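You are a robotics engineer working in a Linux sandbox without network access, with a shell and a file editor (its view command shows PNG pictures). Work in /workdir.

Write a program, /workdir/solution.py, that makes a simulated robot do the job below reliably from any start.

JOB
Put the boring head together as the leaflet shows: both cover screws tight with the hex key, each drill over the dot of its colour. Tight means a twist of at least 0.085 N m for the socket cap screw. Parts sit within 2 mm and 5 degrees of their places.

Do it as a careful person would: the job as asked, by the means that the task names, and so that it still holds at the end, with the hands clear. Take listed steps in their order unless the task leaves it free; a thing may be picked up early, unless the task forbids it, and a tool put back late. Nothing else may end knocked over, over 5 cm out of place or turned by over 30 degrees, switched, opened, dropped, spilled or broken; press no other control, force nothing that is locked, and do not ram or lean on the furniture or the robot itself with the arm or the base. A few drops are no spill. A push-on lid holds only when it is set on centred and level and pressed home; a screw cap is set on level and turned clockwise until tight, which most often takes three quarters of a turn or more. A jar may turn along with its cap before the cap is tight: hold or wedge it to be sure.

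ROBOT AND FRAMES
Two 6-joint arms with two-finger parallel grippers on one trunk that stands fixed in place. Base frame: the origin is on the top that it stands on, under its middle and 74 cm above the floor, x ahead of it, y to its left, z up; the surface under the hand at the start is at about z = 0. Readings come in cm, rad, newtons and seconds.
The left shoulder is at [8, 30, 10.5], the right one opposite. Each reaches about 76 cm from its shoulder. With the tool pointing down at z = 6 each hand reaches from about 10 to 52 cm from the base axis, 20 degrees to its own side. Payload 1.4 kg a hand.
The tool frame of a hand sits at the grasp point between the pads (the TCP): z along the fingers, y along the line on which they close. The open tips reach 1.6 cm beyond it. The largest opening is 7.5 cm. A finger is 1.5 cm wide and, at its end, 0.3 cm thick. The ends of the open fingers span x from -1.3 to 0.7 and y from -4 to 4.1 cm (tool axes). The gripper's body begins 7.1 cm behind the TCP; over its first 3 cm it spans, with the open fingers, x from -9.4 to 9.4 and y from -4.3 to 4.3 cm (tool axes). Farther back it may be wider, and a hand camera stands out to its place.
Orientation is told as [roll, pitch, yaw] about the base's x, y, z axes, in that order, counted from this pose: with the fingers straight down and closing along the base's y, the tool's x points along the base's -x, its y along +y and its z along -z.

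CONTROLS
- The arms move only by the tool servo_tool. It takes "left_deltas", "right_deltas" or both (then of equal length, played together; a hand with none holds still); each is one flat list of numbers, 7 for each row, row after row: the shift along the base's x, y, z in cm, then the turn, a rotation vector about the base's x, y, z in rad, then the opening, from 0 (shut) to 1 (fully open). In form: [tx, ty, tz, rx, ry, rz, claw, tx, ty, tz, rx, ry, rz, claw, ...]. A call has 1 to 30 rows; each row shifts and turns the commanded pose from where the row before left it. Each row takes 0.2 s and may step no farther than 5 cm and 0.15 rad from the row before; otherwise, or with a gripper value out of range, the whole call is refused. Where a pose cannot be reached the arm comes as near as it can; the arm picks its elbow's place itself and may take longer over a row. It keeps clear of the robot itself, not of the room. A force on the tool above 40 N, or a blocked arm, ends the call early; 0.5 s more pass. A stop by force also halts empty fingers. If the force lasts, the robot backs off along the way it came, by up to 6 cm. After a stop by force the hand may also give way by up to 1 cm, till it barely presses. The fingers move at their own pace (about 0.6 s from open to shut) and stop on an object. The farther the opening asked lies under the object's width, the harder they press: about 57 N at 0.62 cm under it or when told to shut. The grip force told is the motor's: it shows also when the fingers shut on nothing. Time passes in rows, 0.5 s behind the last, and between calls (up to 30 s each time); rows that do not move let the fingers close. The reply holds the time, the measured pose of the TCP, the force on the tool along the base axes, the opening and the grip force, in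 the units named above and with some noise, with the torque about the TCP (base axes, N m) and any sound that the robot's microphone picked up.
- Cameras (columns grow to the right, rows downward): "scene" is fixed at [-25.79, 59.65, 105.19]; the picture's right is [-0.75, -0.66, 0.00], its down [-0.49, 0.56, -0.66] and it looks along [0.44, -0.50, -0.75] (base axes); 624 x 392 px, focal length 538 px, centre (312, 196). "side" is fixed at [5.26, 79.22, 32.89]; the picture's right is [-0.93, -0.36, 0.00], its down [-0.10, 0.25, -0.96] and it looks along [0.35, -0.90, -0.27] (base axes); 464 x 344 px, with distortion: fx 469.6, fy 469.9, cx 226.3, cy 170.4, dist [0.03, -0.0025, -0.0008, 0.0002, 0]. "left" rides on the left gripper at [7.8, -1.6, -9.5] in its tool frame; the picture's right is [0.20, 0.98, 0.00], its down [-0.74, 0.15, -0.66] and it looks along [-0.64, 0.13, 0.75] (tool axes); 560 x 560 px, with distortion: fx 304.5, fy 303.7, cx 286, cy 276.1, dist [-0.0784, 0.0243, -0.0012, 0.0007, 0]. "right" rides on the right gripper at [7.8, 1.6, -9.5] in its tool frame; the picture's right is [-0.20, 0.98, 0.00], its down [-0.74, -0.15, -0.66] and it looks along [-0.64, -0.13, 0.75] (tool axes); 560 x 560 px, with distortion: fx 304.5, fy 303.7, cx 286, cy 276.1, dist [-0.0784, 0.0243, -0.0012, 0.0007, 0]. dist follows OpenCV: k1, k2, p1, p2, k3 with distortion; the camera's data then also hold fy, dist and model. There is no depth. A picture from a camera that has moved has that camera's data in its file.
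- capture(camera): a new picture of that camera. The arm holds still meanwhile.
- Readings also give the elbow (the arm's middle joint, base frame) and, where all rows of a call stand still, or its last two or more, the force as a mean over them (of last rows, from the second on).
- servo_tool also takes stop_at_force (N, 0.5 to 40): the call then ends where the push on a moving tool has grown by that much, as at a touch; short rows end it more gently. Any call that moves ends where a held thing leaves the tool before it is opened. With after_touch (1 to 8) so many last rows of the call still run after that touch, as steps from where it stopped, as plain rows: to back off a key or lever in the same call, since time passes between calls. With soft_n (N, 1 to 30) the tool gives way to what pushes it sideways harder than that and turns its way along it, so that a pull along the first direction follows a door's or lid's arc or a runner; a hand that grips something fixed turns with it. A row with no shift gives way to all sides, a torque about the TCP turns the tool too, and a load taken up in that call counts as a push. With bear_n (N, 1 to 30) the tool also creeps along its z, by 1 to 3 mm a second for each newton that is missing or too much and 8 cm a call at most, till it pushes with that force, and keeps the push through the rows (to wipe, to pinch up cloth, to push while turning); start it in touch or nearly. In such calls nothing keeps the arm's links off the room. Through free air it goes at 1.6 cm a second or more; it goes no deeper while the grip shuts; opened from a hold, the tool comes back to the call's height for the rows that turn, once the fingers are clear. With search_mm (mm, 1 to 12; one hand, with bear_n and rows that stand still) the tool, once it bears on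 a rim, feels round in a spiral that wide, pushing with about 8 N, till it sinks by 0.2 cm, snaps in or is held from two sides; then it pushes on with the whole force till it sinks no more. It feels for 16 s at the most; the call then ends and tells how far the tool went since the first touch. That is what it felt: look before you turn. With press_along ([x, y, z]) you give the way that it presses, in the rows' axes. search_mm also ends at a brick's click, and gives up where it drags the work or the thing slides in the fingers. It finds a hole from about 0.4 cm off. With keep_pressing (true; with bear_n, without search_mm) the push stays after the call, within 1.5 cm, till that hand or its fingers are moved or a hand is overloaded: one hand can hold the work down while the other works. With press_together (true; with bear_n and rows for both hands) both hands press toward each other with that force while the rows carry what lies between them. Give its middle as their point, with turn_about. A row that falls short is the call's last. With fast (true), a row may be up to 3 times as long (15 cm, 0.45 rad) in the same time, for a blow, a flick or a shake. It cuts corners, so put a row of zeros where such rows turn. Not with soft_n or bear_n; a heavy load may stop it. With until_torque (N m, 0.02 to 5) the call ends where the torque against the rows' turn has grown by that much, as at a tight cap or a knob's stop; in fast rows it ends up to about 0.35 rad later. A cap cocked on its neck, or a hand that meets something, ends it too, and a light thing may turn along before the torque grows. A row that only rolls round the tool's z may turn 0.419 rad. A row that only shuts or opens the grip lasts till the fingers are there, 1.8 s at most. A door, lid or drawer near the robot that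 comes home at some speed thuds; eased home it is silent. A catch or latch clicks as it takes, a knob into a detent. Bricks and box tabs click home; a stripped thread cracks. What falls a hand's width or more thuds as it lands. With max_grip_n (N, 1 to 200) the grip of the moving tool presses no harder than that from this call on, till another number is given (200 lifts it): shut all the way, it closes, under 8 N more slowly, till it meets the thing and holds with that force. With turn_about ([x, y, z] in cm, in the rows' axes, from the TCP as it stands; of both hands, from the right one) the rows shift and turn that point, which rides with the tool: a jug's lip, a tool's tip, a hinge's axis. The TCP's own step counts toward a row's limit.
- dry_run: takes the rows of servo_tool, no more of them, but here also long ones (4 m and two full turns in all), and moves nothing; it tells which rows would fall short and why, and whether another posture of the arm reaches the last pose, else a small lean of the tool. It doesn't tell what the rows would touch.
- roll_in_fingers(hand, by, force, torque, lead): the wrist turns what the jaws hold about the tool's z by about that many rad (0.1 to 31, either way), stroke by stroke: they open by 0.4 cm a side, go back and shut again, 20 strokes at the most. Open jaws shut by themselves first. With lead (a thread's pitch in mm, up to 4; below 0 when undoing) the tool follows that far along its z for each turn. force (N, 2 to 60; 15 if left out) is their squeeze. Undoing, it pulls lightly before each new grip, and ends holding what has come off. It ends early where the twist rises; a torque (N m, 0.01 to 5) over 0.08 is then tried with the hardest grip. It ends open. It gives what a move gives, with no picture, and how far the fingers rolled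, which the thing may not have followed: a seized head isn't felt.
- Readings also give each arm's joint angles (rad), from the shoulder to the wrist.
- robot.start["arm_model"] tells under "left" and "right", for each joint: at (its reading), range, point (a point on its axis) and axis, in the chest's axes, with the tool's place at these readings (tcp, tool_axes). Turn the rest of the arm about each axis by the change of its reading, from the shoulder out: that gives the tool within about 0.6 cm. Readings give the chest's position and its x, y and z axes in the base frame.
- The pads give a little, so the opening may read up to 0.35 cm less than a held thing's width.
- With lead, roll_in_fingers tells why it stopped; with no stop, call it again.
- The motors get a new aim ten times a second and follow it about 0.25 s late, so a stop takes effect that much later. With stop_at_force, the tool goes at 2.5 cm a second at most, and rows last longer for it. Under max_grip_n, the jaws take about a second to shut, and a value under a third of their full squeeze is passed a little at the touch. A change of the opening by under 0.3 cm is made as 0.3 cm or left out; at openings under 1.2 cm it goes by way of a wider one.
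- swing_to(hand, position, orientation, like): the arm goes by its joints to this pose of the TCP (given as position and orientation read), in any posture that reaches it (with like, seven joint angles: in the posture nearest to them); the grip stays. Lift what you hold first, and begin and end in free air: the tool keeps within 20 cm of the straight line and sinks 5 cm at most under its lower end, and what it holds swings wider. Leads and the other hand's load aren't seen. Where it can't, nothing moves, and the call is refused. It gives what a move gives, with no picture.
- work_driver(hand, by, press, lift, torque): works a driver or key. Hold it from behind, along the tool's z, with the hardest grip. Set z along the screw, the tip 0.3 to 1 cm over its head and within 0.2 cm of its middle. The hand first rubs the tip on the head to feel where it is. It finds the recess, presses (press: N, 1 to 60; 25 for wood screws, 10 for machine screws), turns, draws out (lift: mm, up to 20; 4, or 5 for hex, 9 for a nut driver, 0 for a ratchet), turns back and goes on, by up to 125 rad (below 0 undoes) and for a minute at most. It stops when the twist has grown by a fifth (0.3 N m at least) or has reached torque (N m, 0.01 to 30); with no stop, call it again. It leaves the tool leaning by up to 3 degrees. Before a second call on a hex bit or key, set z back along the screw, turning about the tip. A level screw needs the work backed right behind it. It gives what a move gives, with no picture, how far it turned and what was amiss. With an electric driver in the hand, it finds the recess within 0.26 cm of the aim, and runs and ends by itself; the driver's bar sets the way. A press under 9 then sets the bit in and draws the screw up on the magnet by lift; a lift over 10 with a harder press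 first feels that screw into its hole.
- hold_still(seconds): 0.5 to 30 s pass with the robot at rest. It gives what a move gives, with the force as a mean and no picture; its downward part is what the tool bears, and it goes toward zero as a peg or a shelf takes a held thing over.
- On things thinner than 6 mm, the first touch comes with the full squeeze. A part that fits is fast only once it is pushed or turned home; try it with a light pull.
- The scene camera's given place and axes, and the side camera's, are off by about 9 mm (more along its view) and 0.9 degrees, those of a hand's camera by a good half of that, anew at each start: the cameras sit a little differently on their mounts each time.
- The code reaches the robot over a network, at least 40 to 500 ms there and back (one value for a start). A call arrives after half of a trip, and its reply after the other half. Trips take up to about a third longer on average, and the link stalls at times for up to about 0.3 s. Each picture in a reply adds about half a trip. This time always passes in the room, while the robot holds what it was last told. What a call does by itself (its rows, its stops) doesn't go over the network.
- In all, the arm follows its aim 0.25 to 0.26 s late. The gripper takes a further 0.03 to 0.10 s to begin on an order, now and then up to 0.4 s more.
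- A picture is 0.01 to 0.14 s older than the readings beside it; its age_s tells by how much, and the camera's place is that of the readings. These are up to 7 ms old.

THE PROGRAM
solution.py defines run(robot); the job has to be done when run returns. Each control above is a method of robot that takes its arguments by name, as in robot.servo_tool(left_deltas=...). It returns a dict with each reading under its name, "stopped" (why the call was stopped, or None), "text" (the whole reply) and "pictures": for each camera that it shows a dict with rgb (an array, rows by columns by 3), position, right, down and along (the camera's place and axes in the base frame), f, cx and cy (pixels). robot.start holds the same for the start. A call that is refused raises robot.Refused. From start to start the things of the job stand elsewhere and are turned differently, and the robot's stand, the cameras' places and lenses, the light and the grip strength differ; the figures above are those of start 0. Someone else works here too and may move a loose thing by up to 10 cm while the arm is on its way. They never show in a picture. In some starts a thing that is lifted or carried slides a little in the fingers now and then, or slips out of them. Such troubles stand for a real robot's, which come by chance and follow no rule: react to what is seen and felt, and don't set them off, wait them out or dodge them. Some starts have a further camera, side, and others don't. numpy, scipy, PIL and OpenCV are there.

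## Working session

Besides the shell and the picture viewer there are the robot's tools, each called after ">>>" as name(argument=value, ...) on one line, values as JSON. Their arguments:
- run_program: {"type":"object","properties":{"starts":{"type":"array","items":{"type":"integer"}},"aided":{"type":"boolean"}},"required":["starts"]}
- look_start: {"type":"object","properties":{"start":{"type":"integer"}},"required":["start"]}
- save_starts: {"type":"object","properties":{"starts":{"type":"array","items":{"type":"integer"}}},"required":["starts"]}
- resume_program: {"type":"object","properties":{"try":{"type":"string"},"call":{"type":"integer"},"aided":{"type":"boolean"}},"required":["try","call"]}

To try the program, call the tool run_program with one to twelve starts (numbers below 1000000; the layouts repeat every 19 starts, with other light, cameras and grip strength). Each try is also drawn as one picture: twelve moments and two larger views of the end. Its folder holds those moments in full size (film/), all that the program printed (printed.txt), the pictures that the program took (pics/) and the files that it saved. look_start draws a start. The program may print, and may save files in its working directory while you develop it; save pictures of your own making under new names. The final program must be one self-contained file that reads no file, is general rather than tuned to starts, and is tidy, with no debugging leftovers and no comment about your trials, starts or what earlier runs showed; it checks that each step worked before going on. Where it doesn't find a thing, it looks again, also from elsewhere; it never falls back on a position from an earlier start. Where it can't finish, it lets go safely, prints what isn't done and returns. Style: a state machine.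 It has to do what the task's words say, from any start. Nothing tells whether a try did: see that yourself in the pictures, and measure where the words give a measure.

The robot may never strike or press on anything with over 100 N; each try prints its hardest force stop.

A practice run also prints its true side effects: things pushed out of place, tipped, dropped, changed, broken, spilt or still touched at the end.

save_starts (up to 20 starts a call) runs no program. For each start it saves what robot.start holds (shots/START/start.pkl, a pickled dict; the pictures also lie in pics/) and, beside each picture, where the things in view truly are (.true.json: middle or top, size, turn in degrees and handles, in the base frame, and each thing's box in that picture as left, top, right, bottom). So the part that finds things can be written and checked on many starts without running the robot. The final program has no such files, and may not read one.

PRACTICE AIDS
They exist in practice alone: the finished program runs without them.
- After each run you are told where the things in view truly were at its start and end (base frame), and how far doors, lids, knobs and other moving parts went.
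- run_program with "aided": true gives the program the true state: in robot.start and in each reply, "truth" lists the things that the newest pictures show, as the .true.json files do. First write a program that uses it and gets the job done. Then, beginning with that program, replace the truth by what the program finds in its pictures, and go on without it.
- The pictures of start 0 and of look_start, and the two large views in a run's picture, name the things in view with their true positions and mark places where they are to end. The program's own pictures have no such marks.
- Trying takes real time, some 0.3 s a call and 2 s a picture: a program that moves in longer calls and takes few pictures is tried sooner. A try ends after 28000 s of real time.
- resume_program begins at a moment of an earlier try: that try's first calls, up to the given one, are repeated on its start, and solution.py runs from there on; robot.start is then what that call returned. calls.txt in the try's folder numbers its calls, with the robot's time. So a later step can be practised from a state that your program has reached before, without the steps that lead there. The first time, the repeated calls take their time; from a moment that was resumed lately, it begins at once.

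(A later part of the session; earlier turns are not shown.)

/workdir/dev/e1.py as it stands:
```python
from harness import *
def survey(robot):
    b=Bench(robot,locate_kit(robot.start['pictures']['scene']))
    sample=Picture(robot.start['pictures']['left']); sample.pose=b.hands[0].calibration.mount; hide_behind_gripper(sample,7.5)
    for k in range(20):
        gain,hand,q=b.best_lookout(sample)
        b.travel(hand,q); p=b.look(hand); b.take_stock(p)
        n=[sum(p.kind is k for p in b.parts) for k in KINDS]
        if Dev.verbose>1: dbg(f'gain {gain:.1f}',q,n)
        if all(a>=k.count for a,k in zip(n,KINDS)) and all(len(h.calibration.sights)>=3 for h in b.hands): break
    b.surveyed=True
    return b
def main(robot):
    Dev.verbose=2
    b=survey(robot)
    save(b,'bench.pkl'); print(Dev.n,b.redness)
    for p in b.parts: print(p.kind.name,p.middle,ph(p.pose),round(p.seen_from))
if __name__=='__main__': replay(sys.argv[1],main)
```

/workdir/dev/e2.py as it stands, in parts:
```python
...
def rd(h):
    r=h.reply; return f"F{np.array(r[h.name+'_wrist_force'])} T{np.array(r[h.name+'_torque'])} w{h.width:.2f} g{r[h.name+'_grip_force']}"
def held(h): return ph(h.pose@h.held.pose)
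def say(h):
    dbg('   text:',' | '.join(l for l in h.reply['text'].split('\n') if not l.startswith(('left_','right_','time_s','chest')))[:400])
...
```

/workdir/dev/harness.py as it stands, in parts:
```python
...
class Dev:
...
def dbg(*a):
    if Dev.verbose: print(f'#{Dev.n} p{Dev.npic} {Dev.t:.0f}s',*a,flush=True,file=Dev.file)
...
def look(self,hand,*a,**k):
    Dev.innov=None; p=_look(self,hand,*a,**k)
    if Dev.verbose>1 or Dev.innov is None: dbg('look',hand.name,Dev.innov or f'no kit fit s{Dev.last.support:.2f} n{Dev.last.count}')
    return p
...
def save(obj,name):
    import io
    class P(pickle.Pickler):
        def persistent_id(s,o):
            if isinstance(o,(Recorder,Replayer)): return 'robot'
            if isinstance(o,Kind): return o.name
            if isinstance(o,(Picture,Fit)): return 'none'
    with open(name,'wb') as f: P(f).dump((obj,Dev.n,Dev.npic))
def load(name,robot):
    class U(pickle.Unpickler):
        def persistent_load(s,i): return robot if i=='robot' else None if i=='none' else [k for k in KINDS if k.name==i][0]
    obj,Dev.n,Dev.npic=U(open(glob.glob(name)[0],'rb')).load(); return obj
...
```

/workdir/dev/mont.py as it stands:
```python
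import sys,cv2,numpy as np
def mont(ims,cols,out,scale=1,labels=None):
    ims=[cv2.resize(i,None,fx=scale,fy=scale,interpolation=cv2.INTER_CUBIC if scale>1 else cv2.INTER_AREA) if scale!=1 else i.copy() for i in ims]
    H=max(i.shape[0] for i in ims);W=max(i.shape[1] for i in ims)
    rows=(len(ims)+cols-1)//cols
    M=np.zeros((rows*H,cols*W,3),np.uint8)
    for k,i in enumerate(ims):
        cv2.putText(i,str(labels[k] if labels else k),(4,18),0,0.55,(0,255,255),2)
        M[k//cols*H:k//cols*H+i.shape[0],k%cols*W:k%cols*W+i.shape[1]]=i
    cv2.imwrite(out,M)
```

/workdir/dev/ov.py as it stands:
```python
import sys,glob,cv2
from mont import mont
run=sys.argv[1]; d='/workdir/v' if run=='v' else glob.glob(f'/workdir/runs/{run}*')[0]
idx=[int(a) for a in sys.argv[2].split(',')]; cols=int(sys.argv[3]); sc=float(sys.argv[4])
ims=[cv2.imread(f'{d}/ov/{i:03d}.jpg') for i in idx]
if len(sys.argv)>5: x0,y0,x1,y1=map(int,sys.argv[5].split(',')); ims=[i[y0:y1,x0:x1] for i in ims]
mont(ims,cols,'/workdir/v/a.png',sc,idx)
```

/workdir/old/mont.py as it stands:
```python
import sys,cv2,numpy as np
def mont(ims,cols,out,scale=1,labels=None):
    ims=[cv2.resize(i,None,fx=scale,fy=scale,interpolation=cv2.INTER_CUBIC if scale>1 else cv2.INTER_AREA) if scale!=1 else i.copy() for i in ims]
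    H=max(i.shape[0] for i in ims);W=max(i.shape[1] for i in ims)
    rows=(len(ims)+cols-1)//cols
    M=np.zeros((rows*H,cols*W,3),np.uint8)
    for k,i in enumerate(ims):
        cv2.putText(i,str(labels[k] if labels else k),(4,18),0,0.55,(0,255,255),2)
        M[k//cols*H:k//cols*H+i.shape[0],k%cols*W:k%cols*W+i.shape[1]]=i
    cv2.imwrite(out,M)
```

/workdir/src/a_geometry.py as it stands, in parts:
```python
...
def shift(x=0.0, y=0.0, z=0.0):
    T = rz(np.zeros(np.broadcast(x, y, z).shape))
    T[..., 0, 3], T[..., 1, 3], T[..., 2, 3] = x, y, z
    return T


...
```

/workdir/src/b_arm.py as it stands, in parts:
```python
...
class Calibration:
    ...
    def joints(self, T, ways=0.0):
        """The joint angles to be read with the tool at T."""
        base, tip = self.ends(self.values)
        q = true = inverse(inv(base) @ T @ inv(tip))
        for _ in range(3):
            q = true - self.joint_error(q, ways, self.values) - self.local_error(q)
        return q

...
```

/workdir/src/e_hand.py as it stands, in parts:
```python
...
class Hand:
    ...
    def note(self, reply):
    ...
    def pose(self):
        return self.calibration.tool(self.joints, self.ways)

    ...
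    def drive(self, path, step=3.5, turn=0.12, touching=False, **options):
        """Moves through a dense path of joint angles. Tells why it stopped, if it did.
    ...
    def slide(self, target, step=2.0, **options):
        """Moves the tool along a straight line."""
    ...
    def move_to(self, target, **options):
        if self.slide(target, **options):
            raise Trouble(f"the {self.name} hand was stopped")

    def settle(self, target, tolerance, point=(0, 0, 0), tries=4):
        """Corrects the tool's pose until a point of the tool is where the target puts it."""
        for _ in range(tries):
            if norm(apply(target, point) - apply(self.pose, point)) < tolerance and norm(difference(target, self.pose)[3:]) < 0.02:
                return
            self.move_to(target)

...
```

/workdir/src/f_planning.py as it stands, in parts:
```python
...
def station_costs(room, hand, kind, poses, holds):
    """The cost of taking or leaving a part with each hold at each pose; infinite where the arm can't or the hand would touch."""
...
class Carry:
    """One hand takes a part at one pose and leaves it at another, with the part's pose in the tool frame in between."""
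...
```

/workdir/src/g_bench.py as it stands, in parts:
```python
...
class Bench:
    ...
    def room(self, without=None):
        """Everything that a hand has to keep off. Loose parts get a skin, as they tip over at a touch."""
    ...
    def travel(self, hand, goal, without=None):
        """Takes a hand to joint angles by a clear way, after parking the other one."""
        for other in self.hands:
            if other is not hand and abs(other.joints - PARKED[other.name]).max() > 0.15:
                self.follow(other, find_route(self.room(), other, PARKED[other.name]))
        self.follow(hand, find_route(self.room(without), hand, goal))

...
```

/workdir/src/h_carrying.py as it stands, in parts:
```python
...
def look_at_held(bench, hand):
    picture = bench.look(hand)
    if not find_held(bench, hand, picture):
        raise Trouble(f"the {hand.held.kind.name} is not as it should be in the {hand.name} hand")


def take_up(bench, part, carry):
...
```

View /workdir/v/a.png

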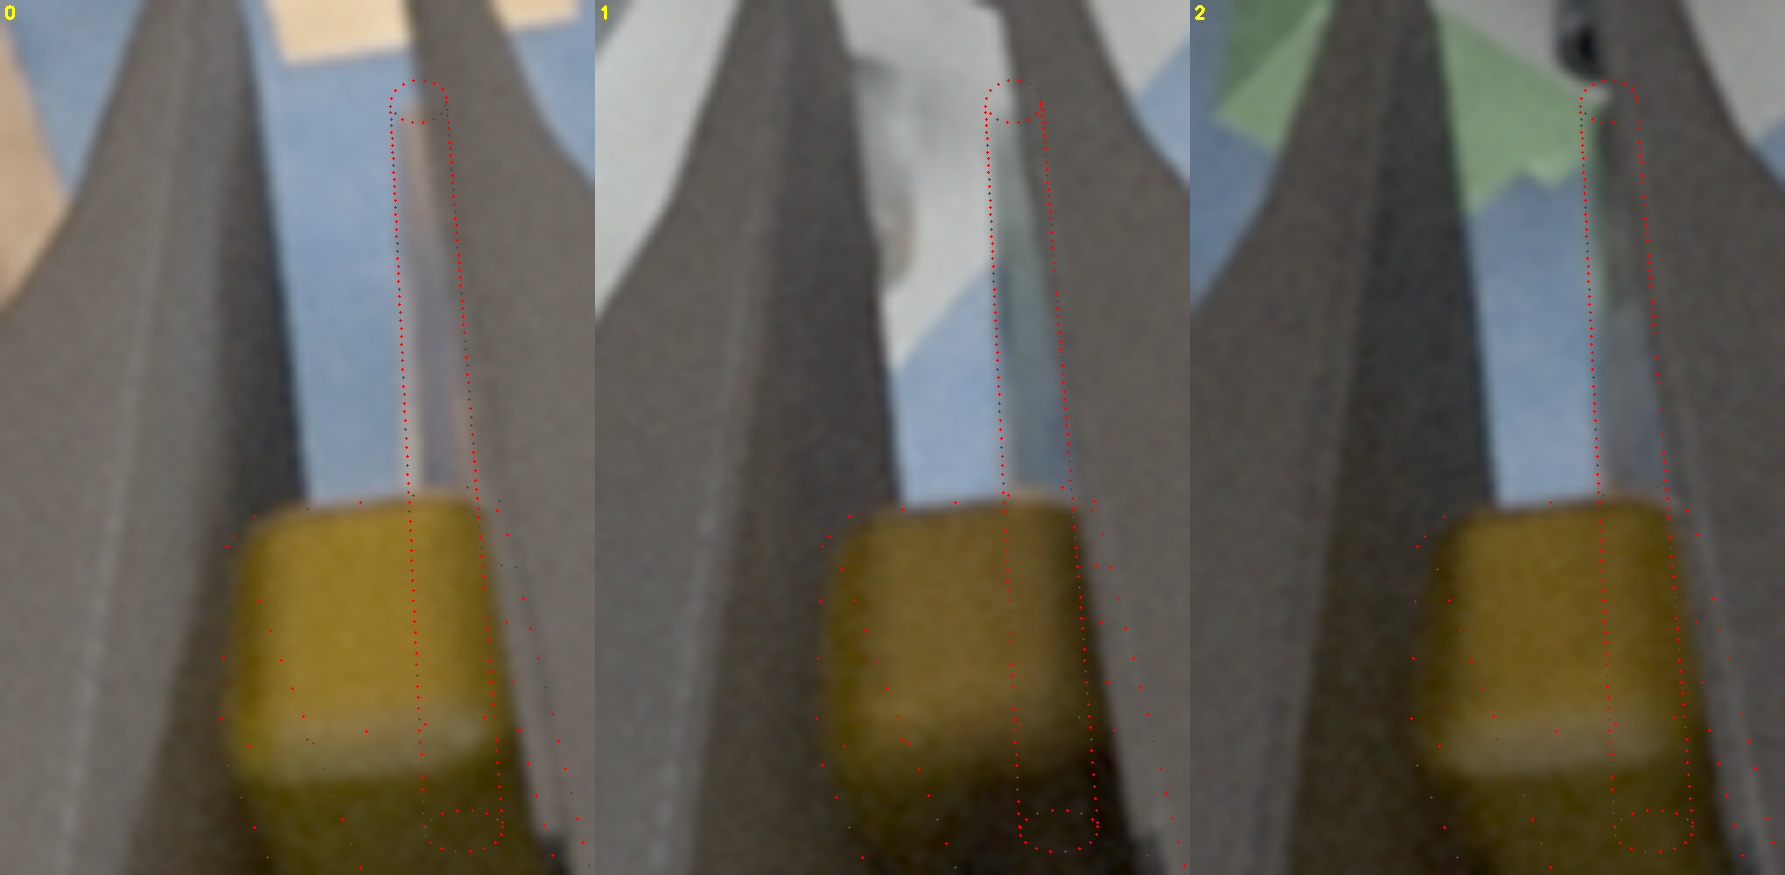

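```bash
cd /workdir && cat > dev/e3.py <<'E'
from e2 import *
def main(robot):
    Dev.verbose=2
    b=load('/workdir/runs/017_start3/s313.pkl',robot); h=b.hands[1]
    for p in b.parts:
        if p.kind is SCREW and p.seated: p.pose=shift(0,p.pose[1,3],4.0)
    KEY.lift=4.2; KEY.width=1.5
    key=[p for p in b.parts if p.kind is KEY][0]
    holds=shift(-0.6,0,-0.5)@DOWN@KEY.grips
    costs=station_costs(b.room(key),h,KEY,key.pose[None],holds); dbg(costs,ph(key.pose))
    c=Carry(h,holds[costs.argmin()],key.pose,None,0)
    take_up(b,key,c); dbg('taken',rd(h)); look_at_held(b,h)
    dbg(h.held.pose)
    T=shift(0,-11.2,5.9)
    a=min(np.arange(0,6.3,0.05),key=lambda a:abs(h.calibration.joints(T@rz(a)@inv(h.held.pose))[5]-0.3))
    T=T@rz(a)
    b.travel(h,h.calibration.joints(shift(z=2)@T@inv(h.held.pose))); look_at_held(b,h)
    h.settle(shift(z=0.5)@T@inv(h.held.pose),0.1); look_at_held(b,h)
    save(b,f'k{Dev.n}.pkl')
    for k in range(2):
        h.note(robot.work_driver(hand='right',by=40,press=10,lift=5,torque=0.15)); say(h); dbg(held(h),rd(h),h.joints); h.aim=h.joints
        b.look(h)
E
```

```text
(no output)
```

>>> resume_program(try="017_start3", call=313)

```text
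start 3: the program ran to its end; ended at 515 s after 22 calls; force stops 0; side effects: head key is still touched; picture: runs/021_start3/film.png
truly, at the start (base frame, cm): geared spindle middle [40.6, 22.2, 3.5], turned -77.0 degrees; red dowel drill middle [34.5, -18.0, 4.1], turned -90.0 degrees; geared spindle middle [44.8, 36.0, 3.5], turned -28.0 degrees; black dowel drill middle [34.5, -22.4, 4.1], turned -90.0 degrees; geared spindle middle [39.9, 29.7, 3.5], turned -78.0 degrees; red dowel drill middle [29.5, -26.8, 4.1], turned -90.0 degrees; geared spindle middle [21.6, 14.2, 3.5], turned 78.0 degrees; black dowel drill middle [29.5, -18.0, 4.1], turned -90.0 degrees; geared spindle middle [18.2, 21.3, 3.5], turned 65.0 degrees; red dowel drill middle [34.5, -26.8, 4.1], turned -90.0 degrees; geared spindle middle [16.6, 32.3, 3.5], turned 171.0 degrees; black dowel drill middle [29.5, -22.4, 4.1], turned -90.0 degrees; gear cover plate middle [43.3, 5.0, 2.2], turned -89.0 degrees; brass index pin middle [17.6, 13.8, 3.4], turned 12.0 degrees; socket cap screw middle [18.6, 1.0, 1.3], turned -141.0 degrees; socket cap screw middle [19.7, 3.8, 1.3], turned 54.0 degrees
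truly, at the end (base frame, cm): geared spindle middle [32.5, 0.2, 4.7], turned -134.0 degrees; red dowel drill middle [34.5, -18.0, 4.1], turned -90.0 degrees; geared spindle middle [32.5, 13.0, 4.7], turned -107.0 degrees; black dowel drill middle [34.5, -22.4, 4.1], turned -90.0 degrees; geared spindle middle [32.5, 6.6, 4.7], turned -156.0 degrees; red dowel drill middle [29.5, -26.8, 4.1], turned -90.0 degrees; geared spindle middle [32.5, -3.0, 4.7], turned 52.0 degrees; black dowel drill middle [29.5, -18.0, 4.1], turned -90.0 degrees; geared spindle middle [32.5, 3.4, 4.7], turned -8.0 degrees; red dowel drill middle [34.5, -26.8, 4.1], turned -90.0 degrees; geared spindle middle [32.5, 9.8, 4.7], turned -150.0 degrees; black dowel drill middle [29.5, -22.4, 4.1], turned -90.0 degrees; gear cover plate middle [32.5, 5.0, 4.5], turned -90.0 degrees; brass index pin middle [17.6, 13.8, 3.4], turned 12.0 degrees; socket cap screw middle [32.5, -6.2, 5.0], turned 94.0 degrees; socket cap screw middle [32.5, 16.2, 5.0], turned -178.0 degrees
real 273s cpu 2s calls 335 pics 89
```

```bash
cd /workdir && cat runs/021_start3/log.txt | cut -c1-500; cd dev; python ov.py 021 85,87,88,89 2 0.7
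```

```text
#313 p82 0s [[0.87]
 [0.94]] [10.66 -27.10 0.98] t0.6 h176
#317 p83 424s look right [-0.    0.04 -0.06] [-0.1 -0.1 -0. ] s0.81 n579
#320 p84 426s look right [ 0.01 -0.09 -0.02] [-0.1 -0.1 -0.2] s0.80 n494
#323 p84 430s taken F[-4.  -0.7 -3.5] T[ 0.03 -0.03 -0.05] w1.49 g50.8
#324 p85 430s look right [-0.01  0.01  0.04] [-0.  -0.1  0. ] s0.81 n566
#324 p85 430s held True firm s0.63 n62 e2.3 slid s0.65 [0.   0.05 0.11] [ 0.  -0.  -0.3] [-0.01 -0.02 -0.02] [0.8 0.3 0.3] [10.57 -27.20 4.80] t0.7 h110
#324 p85 430s [[ 0.    1.   -0.   -0.59]
 [ 1.   -0.    0.01 -0.1 ]
 [ 0.01 -0.   -1.    7.7 ]
 [ 0.    0.    0.    1.  ]]
#327 p86 436s look right [ 0.08 -0.02  0.01] [-0.  -0.1 -0. ] s0.76 n720
#327 p86 436s held True firm s0.67 n63 e1.4 slid s0.71 [-0.05 -0.05  0.15] [-0.1  0.  -0.2] [-0.02  0.   -0.02] [-0.1  0.3  0.1] [0.20 -11.36 8.01] t0.3 h-112
#331 p87 439s look right [-0.   -0.    0.01] [ 0.1  0.  -0. ] s0.76 n651
#331 p87 439s held True firm s0.65 n62 e0.9 slid s0.67 [-0.03 -0.04  0.1 ] [ 0.  -0.  -0.2] [-0.   -0.01 -0.01] [-0.2  0.3  0.1] [-0.14 -11.22 6.42] t0.4 h14
#332 p87 495s   !! work_driver the bit has left its recess []
#332 p87 495s    text: turned: 0.733 | stopped: the bit has left its recess
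#332 p87 495s [-0.10 -11.25 5.44] t5.2 h45 F[-5.4 -4.  -1.7] T[-0.03 -0.01 -0.04] w1.49 g50.7 [ 0.67  0.44  1.26  1.45 -0.   -1.13]
#333 p88 495s look right [ 0.16 -0.07  0.02] [ 0.1 -0.2 -0.3] s0.79 n515
#334 p88 515s   !! work_driver the wrist has no room to roll []
#334 p88 515s    text: turned: 1.92 | stopped: the wrist has no room to roll
#334 p88 515s [0.38 -10.77 5.38] t6.2 h23 F[-4.  -3.9 -2.8] T[ 0.   -0.08 -0.04] w1.49 g51.1 [ 0.64  0.45  1.26  1.47  0.03 -1.38]
#335 p89 515s look right [ 0.12 -0.02 -0.01] [ 0.  -0.2 -0.1] s0.79 n660
```

View /workdir/v/a.png

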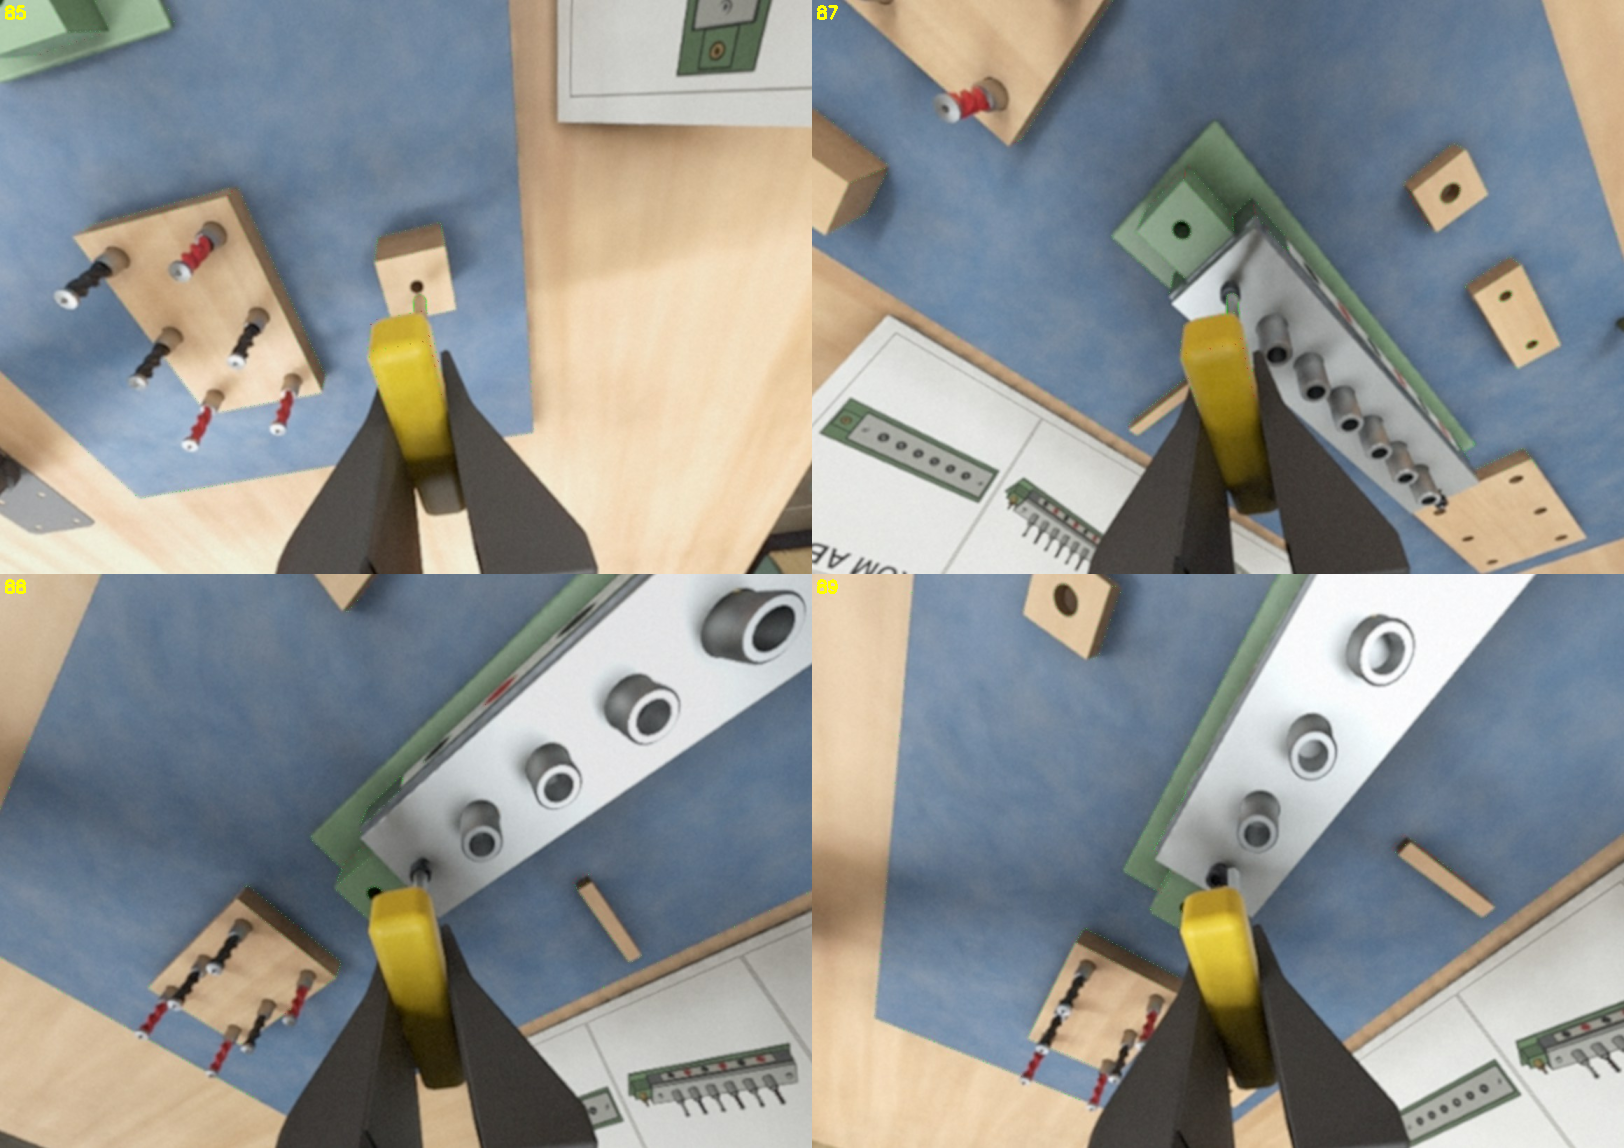

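```bash
cd /workdir && cat > dev/e3.py <<'E'
from e2 import *
def main(robot):
    Dev.verbose=1
    b=load('/workdir/runs/021_start3/k331.pkl',robot); h=b.hands[1]
    def spin_for(q6):
        return min(np.arange(0,6.3,0.01),key=lambda a:abs(h.calibration.joints(shift(0,-11.2,6)@rz(a)@inv(h.held.pose))[5]-q6))
    def tool(z,a): return shift(0,-11.2,z)@rz(a)@inv(h.held.pose)
    def go(z,a,**o): h.move_to(tool(z,a),touching=True,**o)
    def turn(z,a0,a1,**o):
        path=h.calibration.joints(tool(z,np.linspace(a0,a1,30)))
        s=h.drive(path,touching=True,**o); dbg('  turned',s,held(h),rd(h),h.joints[5].round(2))
    def z(): return (h.pose@h.held.pose)[2,3]
    a=spin_for(0.3); a1=spin_for(1.6); a1=a+(a1-a)%(2*math.pi)
    turn(6.7,a,a1); a=a1
    for stroke in range(3):
        look_at_held(b,h)
        for k in range(6):
            h.settle(tool(6.3,a),0.06,point=h.held.pose[:3,3],tries=3)
            go(5.2,a,step=0.3)
            if z()<5.6: break
            turn(5.2,a,a-0.3); a-=0.3
            if z()<5.6: break
            h.move_to(tool(6.3,a+0.45-0.3*k%1)); a+=0.45-0.3*k%1
        b.look(h)
        if z()>5.6: break
        go(5.0,a)
        turn(5.0,a,a-math.pi,turn=0.14); a-=math.pi
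        b.look(h)
        go(6.5,a)
        turn(6.5,a,a+math.pi,turn=0.14); a+=math.pi
    save(b,f'k{Dev.n}.pkl')
E
```

```text
(no output)
```

>>> resume_program(try="021_start3", call=331)

```text
start 3: the program ran to its end; ended at 447 s after 7 calls; force stops 0; side effects: head key is still touched; picture: runs/022_start3/film.png
truly, at the start (base frame, cm): geared spindle middle [40.6, 22.2, 3.5], turned -77.0 degrees; red dowel drill middle [34.5, -18.0, 4.1], turned -90.0 degrees; geared spindle middle [44.8, 36.0, 3.5], turned -28.0 degrees; black dowel drill middle [34.5, -22.4, 4.1], turned -90.0 degrees; geared spindle middle [39.9, 29.7, 3.5], turned -78.0 degrees; red dowel drill middle [29.5, -26.8, 4.1], turned -90.0 degrees; geared spindle middle [21.6, 14.2, 3.5], turned 78.0 degrees; black dowel drill middle [29.5, -18.0, 4.1], turned -90.0 degrees; geared spindle middle [18.2, 21.3, 3.5], turned 65.0 degrees; red dowel drill middle [34.5, -26.8, 4.1], turned -90.0 degrees; geared spindle middle [16.6, 32.3, 3.5], turned 171.0 degrees; black dowel drill middle [29.5, -22.4, 4.1], turned -90.0 degrees; gear cover plate middle [43.3, 5.0, 2.2], turned -89.0 degrees; brass index pin middle [17.6, 13.8, 3.4], turned 12.0 degrees; socket cap screw middle [18.6, 1.0, 1.3], turned -141.0 degrees; socket cap screw middle [19.7, 3.8, 1.3], turned 54.0 degrees
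truly, at the end (base frame, cm): geared spindle middle [32.5, 0.2, 4.7], turned -134.0 degrees; red dowel drill middle [34.5, -18.0, 4.1], turned -90.0 degrees; geared spindle middle [32.5, 13.0, 4.7], turned -107.0 degrees; black dowel drill middle [34.5, -22.4, 4.1], turned -90.0 degrees; geared spindle middle [32.5, 6.6, 4.7], turned -156.0 degrees; red dowel drill middle [29.5, -26.8, 4.1], turned -90.0 degrees; geared spindle middle [32.5, -3.0, 4.7], turned 52.0 degrees; black dowel drill middle [29.5, -18.0, 4.1], turned -90.0 degrees; geared spindle middle [32.5, 3.4, 4.7], turned -8.0 degrees; red dowel drill middle [34.5, -26.8, 4.1], turned -90.0 degrees; geared spindle middle [32.5, 9.8, 4.7], turned -150.0 degrees; black dowel drill middle [29.5, -22.4, 4.1], turned -90.0 degrees; gear cover plate middle [32.5, 5.0, 4.5], turned -90.0 degrees; brass index pin middle [17.6, 13.8, 3.4], turned 12.0 degrees; socket cap screw middle [32.5, -6.2, 5.0], turned -116.0 degrees; socket cap screw middle [32.5, 16.2, 5.0], turned -177.0 degrees
real 19s cpu 1s calls 338 pics 89
```

```bash
cd /workdir && cat runs/022_start3/log.txt | cut -c1-200
```

```text
#332 p87 443s   turned None [-0.11 -11.12 6.71] t0.5 h38 F[3.  3.3 1.1] T[-0.03  0.01 -0.06] w1.49 g50.9 1.59
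#333 p88 443s held True firm s0.62 n61 e1.7 slid s0.60 [-0.01  0.02 -0.07] [0.1 0.1 0.1] [ 0.03 -0.01  0.02] [-0.2 -0.3 -0.3] [-0.09 -11.14 6.69] t0.7 h19
#337 p88 447s   touch [ -0.  -11.2   5.2] [-0.01 -11.16 5.54] t0.4 h-90 F[-0.1 -0.6  7. ] T[-0.04  0.18 -0.04] w1.49 g51.1
```

```bash
cd /workdir && sed -i 's/5\.6:/5.68:/g' dev/e3.py && sed -i 's/^        b.look(h)$/        b.look(h); dbg("seen",held(h))/' dev/e3.py
```

```text
(no output)
```

>>> resume_program(try="021_start3", call=331)

```text
start 3: the program ran to its end; ended at 465 s after 18 calls; force stops 0; side effects: head key is still touched; picture: runs/023_start3/film.png
truly, at the start (base frame, cm): geared spindle middle [40.6, 22.2, 3.5], turned -77.0 degrees; red dowel drill middle [34.5, -18.0, 4.1], turned -90.0 degrees; geared spindle middle [44.8, 36.0, 3.5], turned -28.0 degrees; black dowel drill middle [34.5, -22.4, 4.1], turned -90.0 degrees; geared spindle middle [39.9, 29.7, 3.5], turned -78.0 degrees; red dowel drill middle [29.5, -26.8, 4.1], turned -90.0 degrees; geared spindle middle [21.6, 14.2, 3.5], turned 78.0 degrees; black dowel drill middle [29.5, -18.0, 4.1], turned -90.0 degrees; geared spindle middle [18.2, 21.3, 3.5], turned 65.0 degrees; red dowel drill middle [34.5, -26.8, 4.1], turned -90.0 degrees; geared spindle middle [16.6, 32.3, 3.5], turned 171.0 degrees; black dowel drill middle [29.5, -22.4, 4.1], turned -90.0 degrees; gear cover plate middle [43.3, 5.0, 2.2], turned -89.0 degrees; brass index pin middle [17.6, 13.8, 3.4], turned 12.0 degrees; socket cap screw middle [18.6, 1.0, 1.3], turned -141.0 degrees; socket cap screw middle [19.7, 3.8, 1.3], turned 54.0 degrees
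truly, at the end (base frame, cm): geared spindle middle [32.5, 0.2, 4.7], turned -134.0 degrees; red dowel drill middle [34.5, -18.0, 4.1], turned -90.0 degrees; geared spindle middle [32.5, 13.0, 4.7], turned -107.0 degrees; black dowel drill middle [34.5, -22.4, 4.1], turned -90.0 degrees; geared spindle middle [32.5, 6.6, 4.7], turned -156.0 degrees; red dowel drill middle [29.5, -26.8, 4.1], turned -90.0 degrees; geared spindle middle [32.5, -3.0, 4.7], turned 52.0 degrees; black dowel drill middle [29.5, -18.0, 4.1], turned -90.0 degrees; geared spindle middle [32.5, 3.4, 4.7], turned -8.0 degrees; red dowel drill middle [34.5, -26.8, 4.1], turned -90.0 degrees; geared spindle middle [32.5, 9.8, 4.7], turned -150.0 degrees; black dowel drill middle [29.5, -22.4, 4.1], turned -90.0 degrees; gear cover plate middle [32.5, 5.0, 4.5], turned -90.0 degrees; brass index pin middle [17.6, 13.8, 3.4], turned 12.0 degrees; socket cap screw middle [32.5, -6.2, 5.0], turned 72.0 degrees; socket cap screw middle [32.5, 16.2, 5.0], turned -177.0 degrees
real 74s cpu 2s calls 349 pics 92
```

```bash
cd /workdir && cat runs/023_start3/log.txt | cut -c1-200
```

```text
#332 p87 443s   turned None [-0.15 -11.20 6.70] t0.6 h40 F[2.9 3.5 1.9] T[-0.01  0.03 -0.01] w1.49 g51.2 1.59
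#333 p88 443s held True firm s0.65 n68 e1.0 slid s0.63 [ 0.01  0.01 -0.02] [ 0.1  0.2 -0. ] [ 0.   -0.01 -0.  ] [-0.4 -0.1  0.1] [-0.15 -11.26 6.71] t1.0 h39
#337 p88 447s   touch [  0.  -11.2   5.2] [-0.04 -11.18 5.58] t0.3 h-112 F[3. 3. 9.] T[-0.04  0.21 -0.03] w1.49 g51.1
#338 p89 447s seen [-0.10 -11.11 5.67] t0.4 h-120
#339 p89 448s   touch [  0.  -11.2   5. ] [-0.03 -11.16 5.60] t0.5 h-127 F[ 1.5  3.3 12.2] T[-0.12  0.35 -0.08] w1.49 g51.1
#340 p89 454s   turned None [0.00 -11.20 5.35] t0.3 h37 F[4.  1.  8.5] T[-0.13 -0.07  0.05] w1.49 g50.7 -1.32
#341 p90 454s seen [0.09 -11.29 5.42] t0.2 h64
#342 p90 455s   touch [ -0.  -11.2   6.5] [0.19 -11.09 6.57] t0.2 h169 F[-4.  -4.3 -3.6] T[ 0.06 -0.05  0.04] w1.49 g50.8
#343 p90 460s   turned None [0.11 -11.14 6.47] t0.1 h89 F[3.2 4.  1.5] T[-0.04 -0.01 -0.07] w1.49 g51.5 1.6
#344 p91 460s held True firm s0.64 n66 e0.6 slid s0.64 [ 0.01  0.   -0.05] [ 0.1  0.3 -0. ] [ 0.01 -0.    0.  ] [-0.2 -0.2 -0.1] [0.12 -11.19 6.47] t0.3 h45
#348 p91 464s   touch [  0.  -11.2   5.2] [0.02 -11.31 5.66] t0.1 h-175 F[1.7 3.1 9.4] T[-0.07  0.18 -0.04] w1.49 g51.2
#349 p92 464s seen [-0.03 -11.26 5.76] t0.2 h-147
```

```bash
cd /workdir && cat > dev/e3.py <<'E'
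from e2 import *
def main(robot):
    Dev.verbose=1
    b=load('/workdir/runs/021_start3/k331.pkl',robot); h=b.hands[1]
    def spin_for(q6):
        return min(np.arange(0,6.3,0.01),key=lambda a:abs(h.calibration.joints(shift(0,-11.2,6)@rz(a)@inv(h.held.pose))[5]-q6))
    def tool(z,a): return shift(0,-11.2,z)@rz(a)@inv(h.held.pose)
    def go(z,a,**o): h.move_to(tool(z,a),touching=True,**o)
    def turn(z,a0,a1,**o):
        path=h.calibration.joints(tool(z,np.linspace(a0,a1,30)))
        s=h.drive(path,touching=True,**o); dbg('  turned',s,held(h),rd(h),h.joints[5].round(2)); return s
    def z(): return (h.pose@h.held.pose)[2,3]
    a=spin_for(0.3); a1=spin_for(1.7); a1=a+(a1-a)%(2*math.pi)
    turn(6.7,a,a1); a=a1; low=5.4
    for stroke in range(13):
        look_at_held(b,h)
        h.settle(tool(low+0.9,a),0.06,point=h.held.pose[:3,3],tries=2)
        save(b,f'k{Dev.n}.pkl')
        go(low-0.4,a,step=0.4)
        for k in range(2):
            s=turn(low-0.4,a,a-math.pi/2,turn=0.14,until_torque=0.12); a-=math.pi/2
            if s: say(h); b.look(h); save(b,f'k{Dev.n}.pkl'); return
        low=min(low,z())
        h.move_to(tool(low+1.0,a))
        turn(low+1.0,a,a+math.pi,turn=0.14); a+=math.pi
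    save(b,f'k{Dev.n}.pkl')
E
```

```text
(no output)
```

>>> resume_program(try="021_start3", call=331)

```text
start 3: the program ran to its end; ended at 646 s after 102 calls; force stops 0; side effects: head key is still touched; picture: runs/024_start3/film.png
truly, at the start (base frame, cm): geared spindle middle [40.6, 22.2, 3.5], turned -77.0 degrees; red dowel drill middle [34.5, -18.0, 4.1], turned -90.0 degrees; geared spindle middle [44.8, 36.0, 3.5], turned -28.0 degrees; black dowel drill middle [34.5, -22.4, 4.1], turned -90.0 degrees; geared spindle middle [39.9, 29.7, 3.5], turned -78.0 degrees; red dowel drill middle [29.5, -26.8, 4.1], turned -90.0 degrees; geared spindle middle [21.6, 14.2, 3.5], turned 78.0 degrees; black dowel drill middle [29.5, -18.0, 4.1], turned -90.0 degrees; geared spindle middle [18.2, 21.3, 3.5], turned 65.0 degrees; red dowel drill middle [34.5, -26.8, 4.1], turned -90.0 degrees; geared spindle middle [16.6, 32.3, 3.5], turned 171.0 degrees; black dowel drill middle [29.5, -22.4, 4.1], turned -90.0 degrees; gear cover plate middle [43.3, 5.0, 2.2], turned -89.0 degrees; brass index pin middle [17.6, 13.8, 3.4], turned 12.0 degrees; socket cap screw middle [18.6, 1.0, 1.3], turned -141.0 degrees; socket cap screw middle [19.7, 3.8, 1.3], turned 54.0 degrees
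truly, at the end (base frame, cm): geared spindle middle [32.5, 0.2, 4.7], turned -134.0 degrees; red dowel drill middle [34.5, -18.0, 4.1], turned -90.0 degrees; geared spindle middle [32.5, 13.0, 4.7], turned -107.0 degrees; black dowel drill middle [34.5, -22.4, 4.1], turned -90.0 degrees; geared spindle middle [32.5, 6.6, 4.7], turned -156.0 degrees; red dowel drill middle [29.5, -26.8, 4.1], turned -90.0 degrees; geared spindle middle [32.5, -3.0, 4.7], turned 52.0 degrees; black dowel drill middle [29.5, -18.0, 4.1], turned -90.0 degrees; geared spindle middle [32.5, 3.4, 4.7], turned -8.0 degrees; red dowel drill middle [34.5, -26.8, 4.1], turned -90.0 degrees; geared spindle middle [32.5, 9.8, 4.7], turned -150.0 degrees; black dowel drill middle [29.5, -22.4, 4.1], turned -90.0 degrees; gear cover plate middle [32.5, 5.0, 4.5], turned -90.0 degrees; brass index pin middle [17.6, 13.8, 3.4], turned 12.0 degrees; socket cap screw middle [32.5, -6.2, 4.5], turned 47.0 degrees; socket cap screw middle [32.5, 16.2, 5.0], turned -178.0 degrees
real 691s cpu 5s calls 433 pics 101
```

```bash
cd /workdir && cat runs/024_start3/log.txt | cut -c1-200
```

```text
#332 p87 443s   turned None [-0.08 -11.22 6.72] t0.4 h13 F[3.4 4.8 2.9] T[-0.07  0.02 -0.05] w1.49 g51.2 1.7
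#333 p88 443s held True firm s0.62 n66 e1.8 slid s0.60 [-0.01  0.03 -0.08] [-0.   0.2 -0.1] [ 0.02 -0.01  0.02] [-0.4 -0.4  0. ] [-0.08 -11.29 6.71] t1.0 h18
#336 p88 446s   touch [  0.  -11.2   5. ] [-0.01 -11.23 5.52] t0.6 h-144 F[ 0.4  2.5 12.8] T[-0.04  0.33 -0.02] w1.49 g51.4
#337 p88 450s   turned None [0.09 -11.14 5.36] t0.4 h-176 F[-4.1 -3.7  1.2] T[0.   0.   0.06] w1.49 g51.3 0.23
#338 p88 453s   turned None [0.03 -11.20 5.30] t0.2 h47 F[5.2 2.5 8.4] T[-0.11 -0.03  0.07] w1.49 g51.1 -1.22
#340 p88 460s   turned None [0.02 -11.18 6.29] t0.1 h-134 F[5.2 5.6 2.4] T[ 0.    0.07 -0.06] w1.49 g51.2 1.69
#341 p89 460s held True firm s0.61 n58 e0.5 slid s0.59 [-0.01  0.02 -0.08] [0.1 0.1 0.1] [ 0.   -0.01  0.01] [ 0.  -0.1  0.1] [-0.07 -11.15 6.25] t0.2 h-46
#344 p89 463s   touch [  0.  -11.2   4.9] [-0.12 -11.15 5.26] t0.2 h-98 F[-0.3 -0.2  6.2] T[ 0.    0.15 -0.09] w1.49 g50.9
#345 p89 468s   turned None [0.10 -11.15 5.32] t0.6 h-176 F[-6.2 -2.7  0.9] T[ 0.04 -0.08  0.03] w1.49 g50.7 0.23
#346 p89 471s   turned None [0.00 -11.24 5.26] t0.2 h12 F[4.5 4.2 8.4] T[-0.13 -0.01  0.09] w1.49 g50.8 -1.22
#348 p89 477s   turned None [-0.06 -11.32 6.18] t0.3 h80 F[4.5 4.7 1.8] T[ 0.    0.01 -0.04] w1.49 g51.5 1.69
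#349 p90 477s held True firm s0.58 n52 e0.5 slid s0.59 [-0.03  0.03 -0.1 ] [0.  0.1 0.3] [-0.01 -0.01  0.  ] [-0.1 -0.   0.1] [-0.00 -11.33 6.22] t0.3 h80
#352 p90 480s   touch [ -0.   -11.2    4.86] [-0.08 -11.18 5.25] t0.4 h-123 F[2.5 2.3 8.3] T[-0.06  0.2  -0.01] w1.49 g50.4
#353 p90 484s   turned None [0.12 -11.12 5.23] t0.6 h-175 F[-0.6  0.2  6.2] T[0.04 0.06 0.05] w1.49 g50.7 0.23
#354 p90 487s   turned None [-0.01 -11.20 5.17] t0.1 h-170 F[3.8 2.3 9. ] T[-0.16  0.    0.06] w1.49 g50.8 -1.22
#356 p90 493s   turned None [0.07 -11.17 6.18] t0.3 h102 F[ 0.8  0.8 -1.2] T[-0.01  0.01 -0.03] w1.49 g51.0 1.69
#357 p91 493s held True firm s0.60 n57 e0.4 slid s0.60 [-0.    0.   -0.02] [ 0.  0. -0.] [0. 0. 0.] [-0.1 -0.   0.1] [0.06 -11.19 6.21] t0.3 h94
#359 p91 496s   touch [ -0.   -11.2    4.77] [-0.07 -11.22 5.21] t0.4 h160 F[2.3 2.6 9.2] T[-0.07  0.25 -0.04] w1.49 g51.3
#360 p91 499s   turned None [0.06 -11.10 5.19] t0.6 h-170 F[3.1 3.7 9.6] T[0.02 0.05 0.06] w1.49 g51.1 0.23
#361 p91 502s   turned None [-0.00 -11.18 5.11] t0.2 h172 F[3.  2.  9.5] T[-0.15  0.02  0.09] w1.49 g51.0 -1.22
#363 p91 508s   turned None [0.06 -11.31 6.08] t0.2 h170 F[-2.6 -4.  -3.4] T[ 0.04 -0.04 -0.07] w1.49 g50.4 1.7
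#364 p92 508s held True firm s0.65 n57 e0.7 slid s0.65 [0.01 0.01 0.01] [-0.1  0.1 -0.3] [-0.01 -0.01 -0.  ] [-0.1  0.   0.2] [0.05 -11.26 6.10] t0.2 h154
#367 p92 512s   touch [  0.   -11.2    4.71] [-0.01 -11.29 5.46] t0.7 h-174 F[ 0.4  1.6 15.7] T[-0.13  0.3  -0.03] w1.49 g50.9
#368 p92 515s   turned None [-0.06 -11.20 5.39] t0.5 h-161 F[-3.9 -2.4  9.8] T[0.03 0.   0.09] w1.49 g50.3 0.23
#369 p92 518s   turned None [-0.14 -11.05 5.32] t0.6 h-72 F[ 3.4 -0.2 16.1] T[-0.21 -0.03  0.08] w1.49 g51.1 -1.21
#371 p92 524s   turned None [0.02 -11.23 5.97] t0.3 h15 F[ 1.3  1.2 -0.3] T[ 0.02 -0.04  0.  ] w1.49 g50.9 1.7
#372 p93 524s held True firm s0.61 n50 e0.6 slid s0.60 [-0.01  0.02 -0.04] [-0.   0.4 -0.1] [ 0.   -0.01  0.  ] [-0.  -0.2  0. ] [-0.01 -11.24 5.93] t0.5 h-2
#375 p93 528s   touch [  0.   -11.2    4.71] [-0.11 -11.15 5.09] t0.4 h-141 F[ 1.9  2.7 10. ] T[-0.09  0.22  0.02] w1.49 g50.8
#376 p93 531s   turned None [0.09 -11.09 5.06] t0.5 h-165 F[-5.2 -4.2  3.5] T[0.05 0.   0.07] w1.49 g50.4 0.23
#377 p93 534s   turned None [0.04 -11.19 5.04] t0.4 h65 F[4.2 2.4 8.1] T[-0.17 -0.07  0.09] w1.49 g51.3 -1.21
#379 p93 540s   turned None [-0.00 -11.26 5.95] t0.2 h140 F[4.5 5.4 1.2] T[-0.01  0.06 -0.04] w1.49 g51.2 1.69
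#380 p94 540s held True firm s0.58 n48 e0.7 slid s0.49 [0.   0.02 0.04] [ 1.5  0.8 -0.3] [-0.01 -0.01 -0.  ] [0.1 0.1 0.1] [-0.08 -11.20 5.93] t0.3 h130
#383 p94 543s   touch [ -0.   -11.2    4.64] [0.01 -11.23 5.33] t0.6 h-150 F[-0.1  3.2 14.7] T[-0.04  0.32 -0.1 ] w1.49 g50.8
#384 p94 546s   turned None [0.01 -11.27 5.32] t0.5 h175 F[-1.7 -1.4 11.1] T[0.04 0.04 0.05] w1.49 g50.9 0.23
#385 p94 549s   turned None [-0.20 -11.14 5.23] t0.4 h-46 F[ 0.6 -0.7 11.5] T[-0.18 -0.03  0.1 ] w1.49 g51.1 -1.21
#387 p94 556s   turned None [0.02 -11.26 6.01] t0.5 h36 F[ 1.4  0.6 -0.4] T[ 0.02 -0.03 -0.03] w1.49 g51.0 1.71
#388 p95 556s held True firm s0.62 n53 e0.8 slid s0.64 [-0.    0.01  0.01] [-0.1 -0.1 -0.1] [ 0.01 -0.    0.01] [-0.1 -0.2  0.2] [0.07 -11.26 6.03] t0.5 h21
#391 p95 559s   touch [  0.   -11.2    4.64] [0.00 -11.25 5.27] t0.6 h-159 F[ 0.   2.7 12.9] T[-0.11  0.28 -0.04] w1.49 g51.3
#392 p95 562s   turned None [0.00 -11.25 5.27] t0.5 h164 F[-3.8 -3.   8.8] T[0.05 0.05 0.05] w1.49 g51.1 0.24
#393 p95 565s   turned None [-0.15 -11.14 5.23] t0.2 h-61 F[ 3.5  2.  13.1] T[-0.19 -0.02  0.06] w1.49 g50.8 -1.21
#395 p95 571s   turned None [-0.12 -11.25 6.02] t0.1 h-6 F[4.9 5.1 1.9] T[-0.06  0.01 -0.08] w1.49 g50.8 1.71
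#396 p96 571s held True firm s0.55 n52 e0.7 slid s0.53 [-0.03  0.06  0.08] [ 2.6  2.2 -0.1] [ 0.01 -0.01  0.01] [ 0.1 -0.   0. ] [-0.13 -11.27 5.98] t0.1 h-3
#399 p96 575s   touch [ -0.   -11.2    4.64] [-0.10 -11.34 5.23] t0.3 h-151 F[ 0.7  2.7 12.2] T[-0.11  0.26  0.  ] w1.49 g51.1
#400 p96 578s   turned None [-0.02 -11.18 5.23] t0.5 h-168 F[-3.7 -2.1  8.4] T[ 0.03 -0.01  0.07] w1.49 g51.2 0.23
#401 p96 582s   turned None [-0.06 -11.06 5.15] t0.4 h-79 F[-0.1 -2.4  8.7] T[-0.14 -0.08  0.11] w1.49 g51.4 -1.2
#403 p96 588s   turned None [-0.11 -11.25 5.96] t0.4 h53 F[4.1 4.1 2.3] T[-0.03  0.02 -0.06] w1.49 g51.1 1.7
#404 p97 588s held True firm s0.57 n56 e0.8 slid s0.52 [-0.01  0.03  0.1 ] [ 2.2  2.1 -0.1] [-0.01 -0.   -0.01] [-0.1  0.1  0.2] [-0.07 -11.27 5.98] t0.4 h71
#407 p97 592s   touch [  0.   -11.2    4.64] [-0.11 -11.14 4.91] t0.2 h-85 F[2.6 3.3 7.6] T[-0.07  0.21 -0.04] w1.49 g51.0
#408 p97 596s   turned None [0.10 -11.14 4.91] t0.4 h175 F[-3.7 -3.1  2.3] T[-0.06  0.02  0.07] w1.49 g51.0 0.24
#409 p97 599s   turned None [-0.03 -11.21 4.85] t0.3 h112 F[5.  1.2 6.4] T[-0.04 -0.05  0.01] w1.49 g50.9 -1.2
#411 p97 605s   turned None [-0.04 -11.22 5.79] t0.3 h96 F[3.6 5.  1.6] T[-0.06  0.05 -0.07] w1.49 g50.9 1.71
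#412 p98 605s held True firm s0.52 n46 e0.5 slid s0.53 [-0.01  0.03  0.08] [ 2.6  2.1 -0.2] [-0.01 -0.01 -0.  ] [0.  0.  0.1] [-0.06 -11.20 5.77] t0.3 h97
#415 p98 608s   touch [ -0.   -11.2    4.45] [-0.05 -11.17 4.83] t0.2 h-75 F[1.2 3.1 8.8] T[-0.07  0.26 -0.03] w1.49 g50.4
#416 p98 612s   turned None [0.10 -11.14 4.85] t0.6 h-150 F[-4.  -3.4  1.5] T[-0.01 -0.01  0.07] w1.49 g50.9 0.24
#417 p98 615s   turned None [-0.01 -11.24 4.81] t0.3 h94 F[4.5 1.4 8.2] T[-0.16 -0.05  0.12] w1.49 g50.9 -1.2
#419 p98 621s   turned None [-0.05 -11.25 5.75] t0.0 h122 F[2.2 2.7 1.6] T[-0.04  0.01 -0.02] w1.49 g51.1 1.71
#420 p99 621s held True firm s0.50 n44 e0.3 slid s0.54 [-0.    0.03  0.11] [ 2.7  2.4 -0.2] [-0. -0.  0.] [-0.  -0.1  0. ] [-0.09 -11.22 5.77] t0.1 h-37
#423 p99 625s   touch [  0.   -11.2    4.41] [0.03 -11.27 5.07] t0.6 h-180 F[-1.8 -1.1 12.1] T[-0.09  0.31 -0.01] w1.49 g51.4
#424 p99 629s   turned None [0.16 -11.56 5.10] t1.3 h147 F[-1.7 -1.3 11. ] T[-0.08 -0.02  0.11] w1.49 g51.5 0.25
#425 p99 633s   turned None [-0.41 -11.66 5.05] t0.7 h45 F[ 3.9  0.  15.5] T[-0.3  -0.05  0.11] w1.49 g51.7 -1.19
#427 p99 639s   turned None [-0.07 -11.20 5.73] t0.3 h69 F[4.4 3.6 1.9] T[-0.01  0.04 -0.07] w1.49 g51.4 1.71
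#428 p100 639s held True firm s0.54 n43 e0.9 slid s0.57 [-0.01 -0.    0.13] [1.8 2.6 0.2] [-0.  0. -0.] [-0.3 -0.2 -0.1] [-0.08 -11.25 5.73] t0.6 h46
#431 p100 643s   touch [  0.   -11.2    4.41] [-0.09 -11.18 4.96] t0.6 h-141 F[-0.5  1.  10.6] T[-0.08  0.25 -0.03] w1.49 g50.6
#432 p100 646s   !! servo_tool stopped in row 7 (right hand): the torque grew by the amount asked; the commanded pose is now the measured one []
#432 p100 646s   turned stopped in row 7 (right hand): the torque grew by the amount asked; the commanded pose is now the measured one [0.01 -11.04 4.85] t0.5 h-140 F[4.1 5.1 4.6] T[-0.05  0.03 -0.05]
#432 p100 646s    text: right joints allow a turn about the tool's z of: [3.142, -1.047] | stopped in row 7 (right hand): the torque grew by the amount asked; the commanded pose is now the measured on
```

```bash
cd /workdir && ls runs/024_start3/*.pkl | tr '\n' ' '; cat > dev/e3.py <<'E'
from e2 import *
def main(robot):
    Dev.verbose=1
    b=load('/workdir/runs/024_start3/k430.pkl',robot); h=b.hands[1]
    a=math.atan2(*(h.pose@h.held.pose)[1::-1,0])
    def tool(z,a): return shift(0,-11.2,z)@rz(a)@inv(h.held.pose)
    h.move_to(tool(4.41,a),touching=True,step=0.4)
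    for k in range(26):
        a-=0.3 if k<1 else 0.07
        h.slide(tool(4.41,a),touching=True)
        T=h.pose@h.held.pose
        dbg(f'a {a:.2f} is {math.atan2(T[1,0],T[0,0]):.3f}',held(h),rd(h))
        if h.reply['right_torque'][2]>1.2 or h.reply['stopped']: break
    say(h); b.look(h)
E
```

```text
runs/024_start3/calls.pkl runs/024_start3/k335.pkl runs/024_start3/k343.pkl runs/024_start3/k351.pkl runs/024_start3/k358.pkl runs/024_start3/k366.pkl runs/024_start3/k374.pkl runs/024_start3/k382.pkl runs/024_start3/k390.pkl runs/024_start3/k398.pkl runs/024_start3/k406.pkl runs/024_start3/k414.pkl runs/024_start3/k422.pkl runs/024_start3/k430.pkl runs/024_start3/k433.pkl 
```

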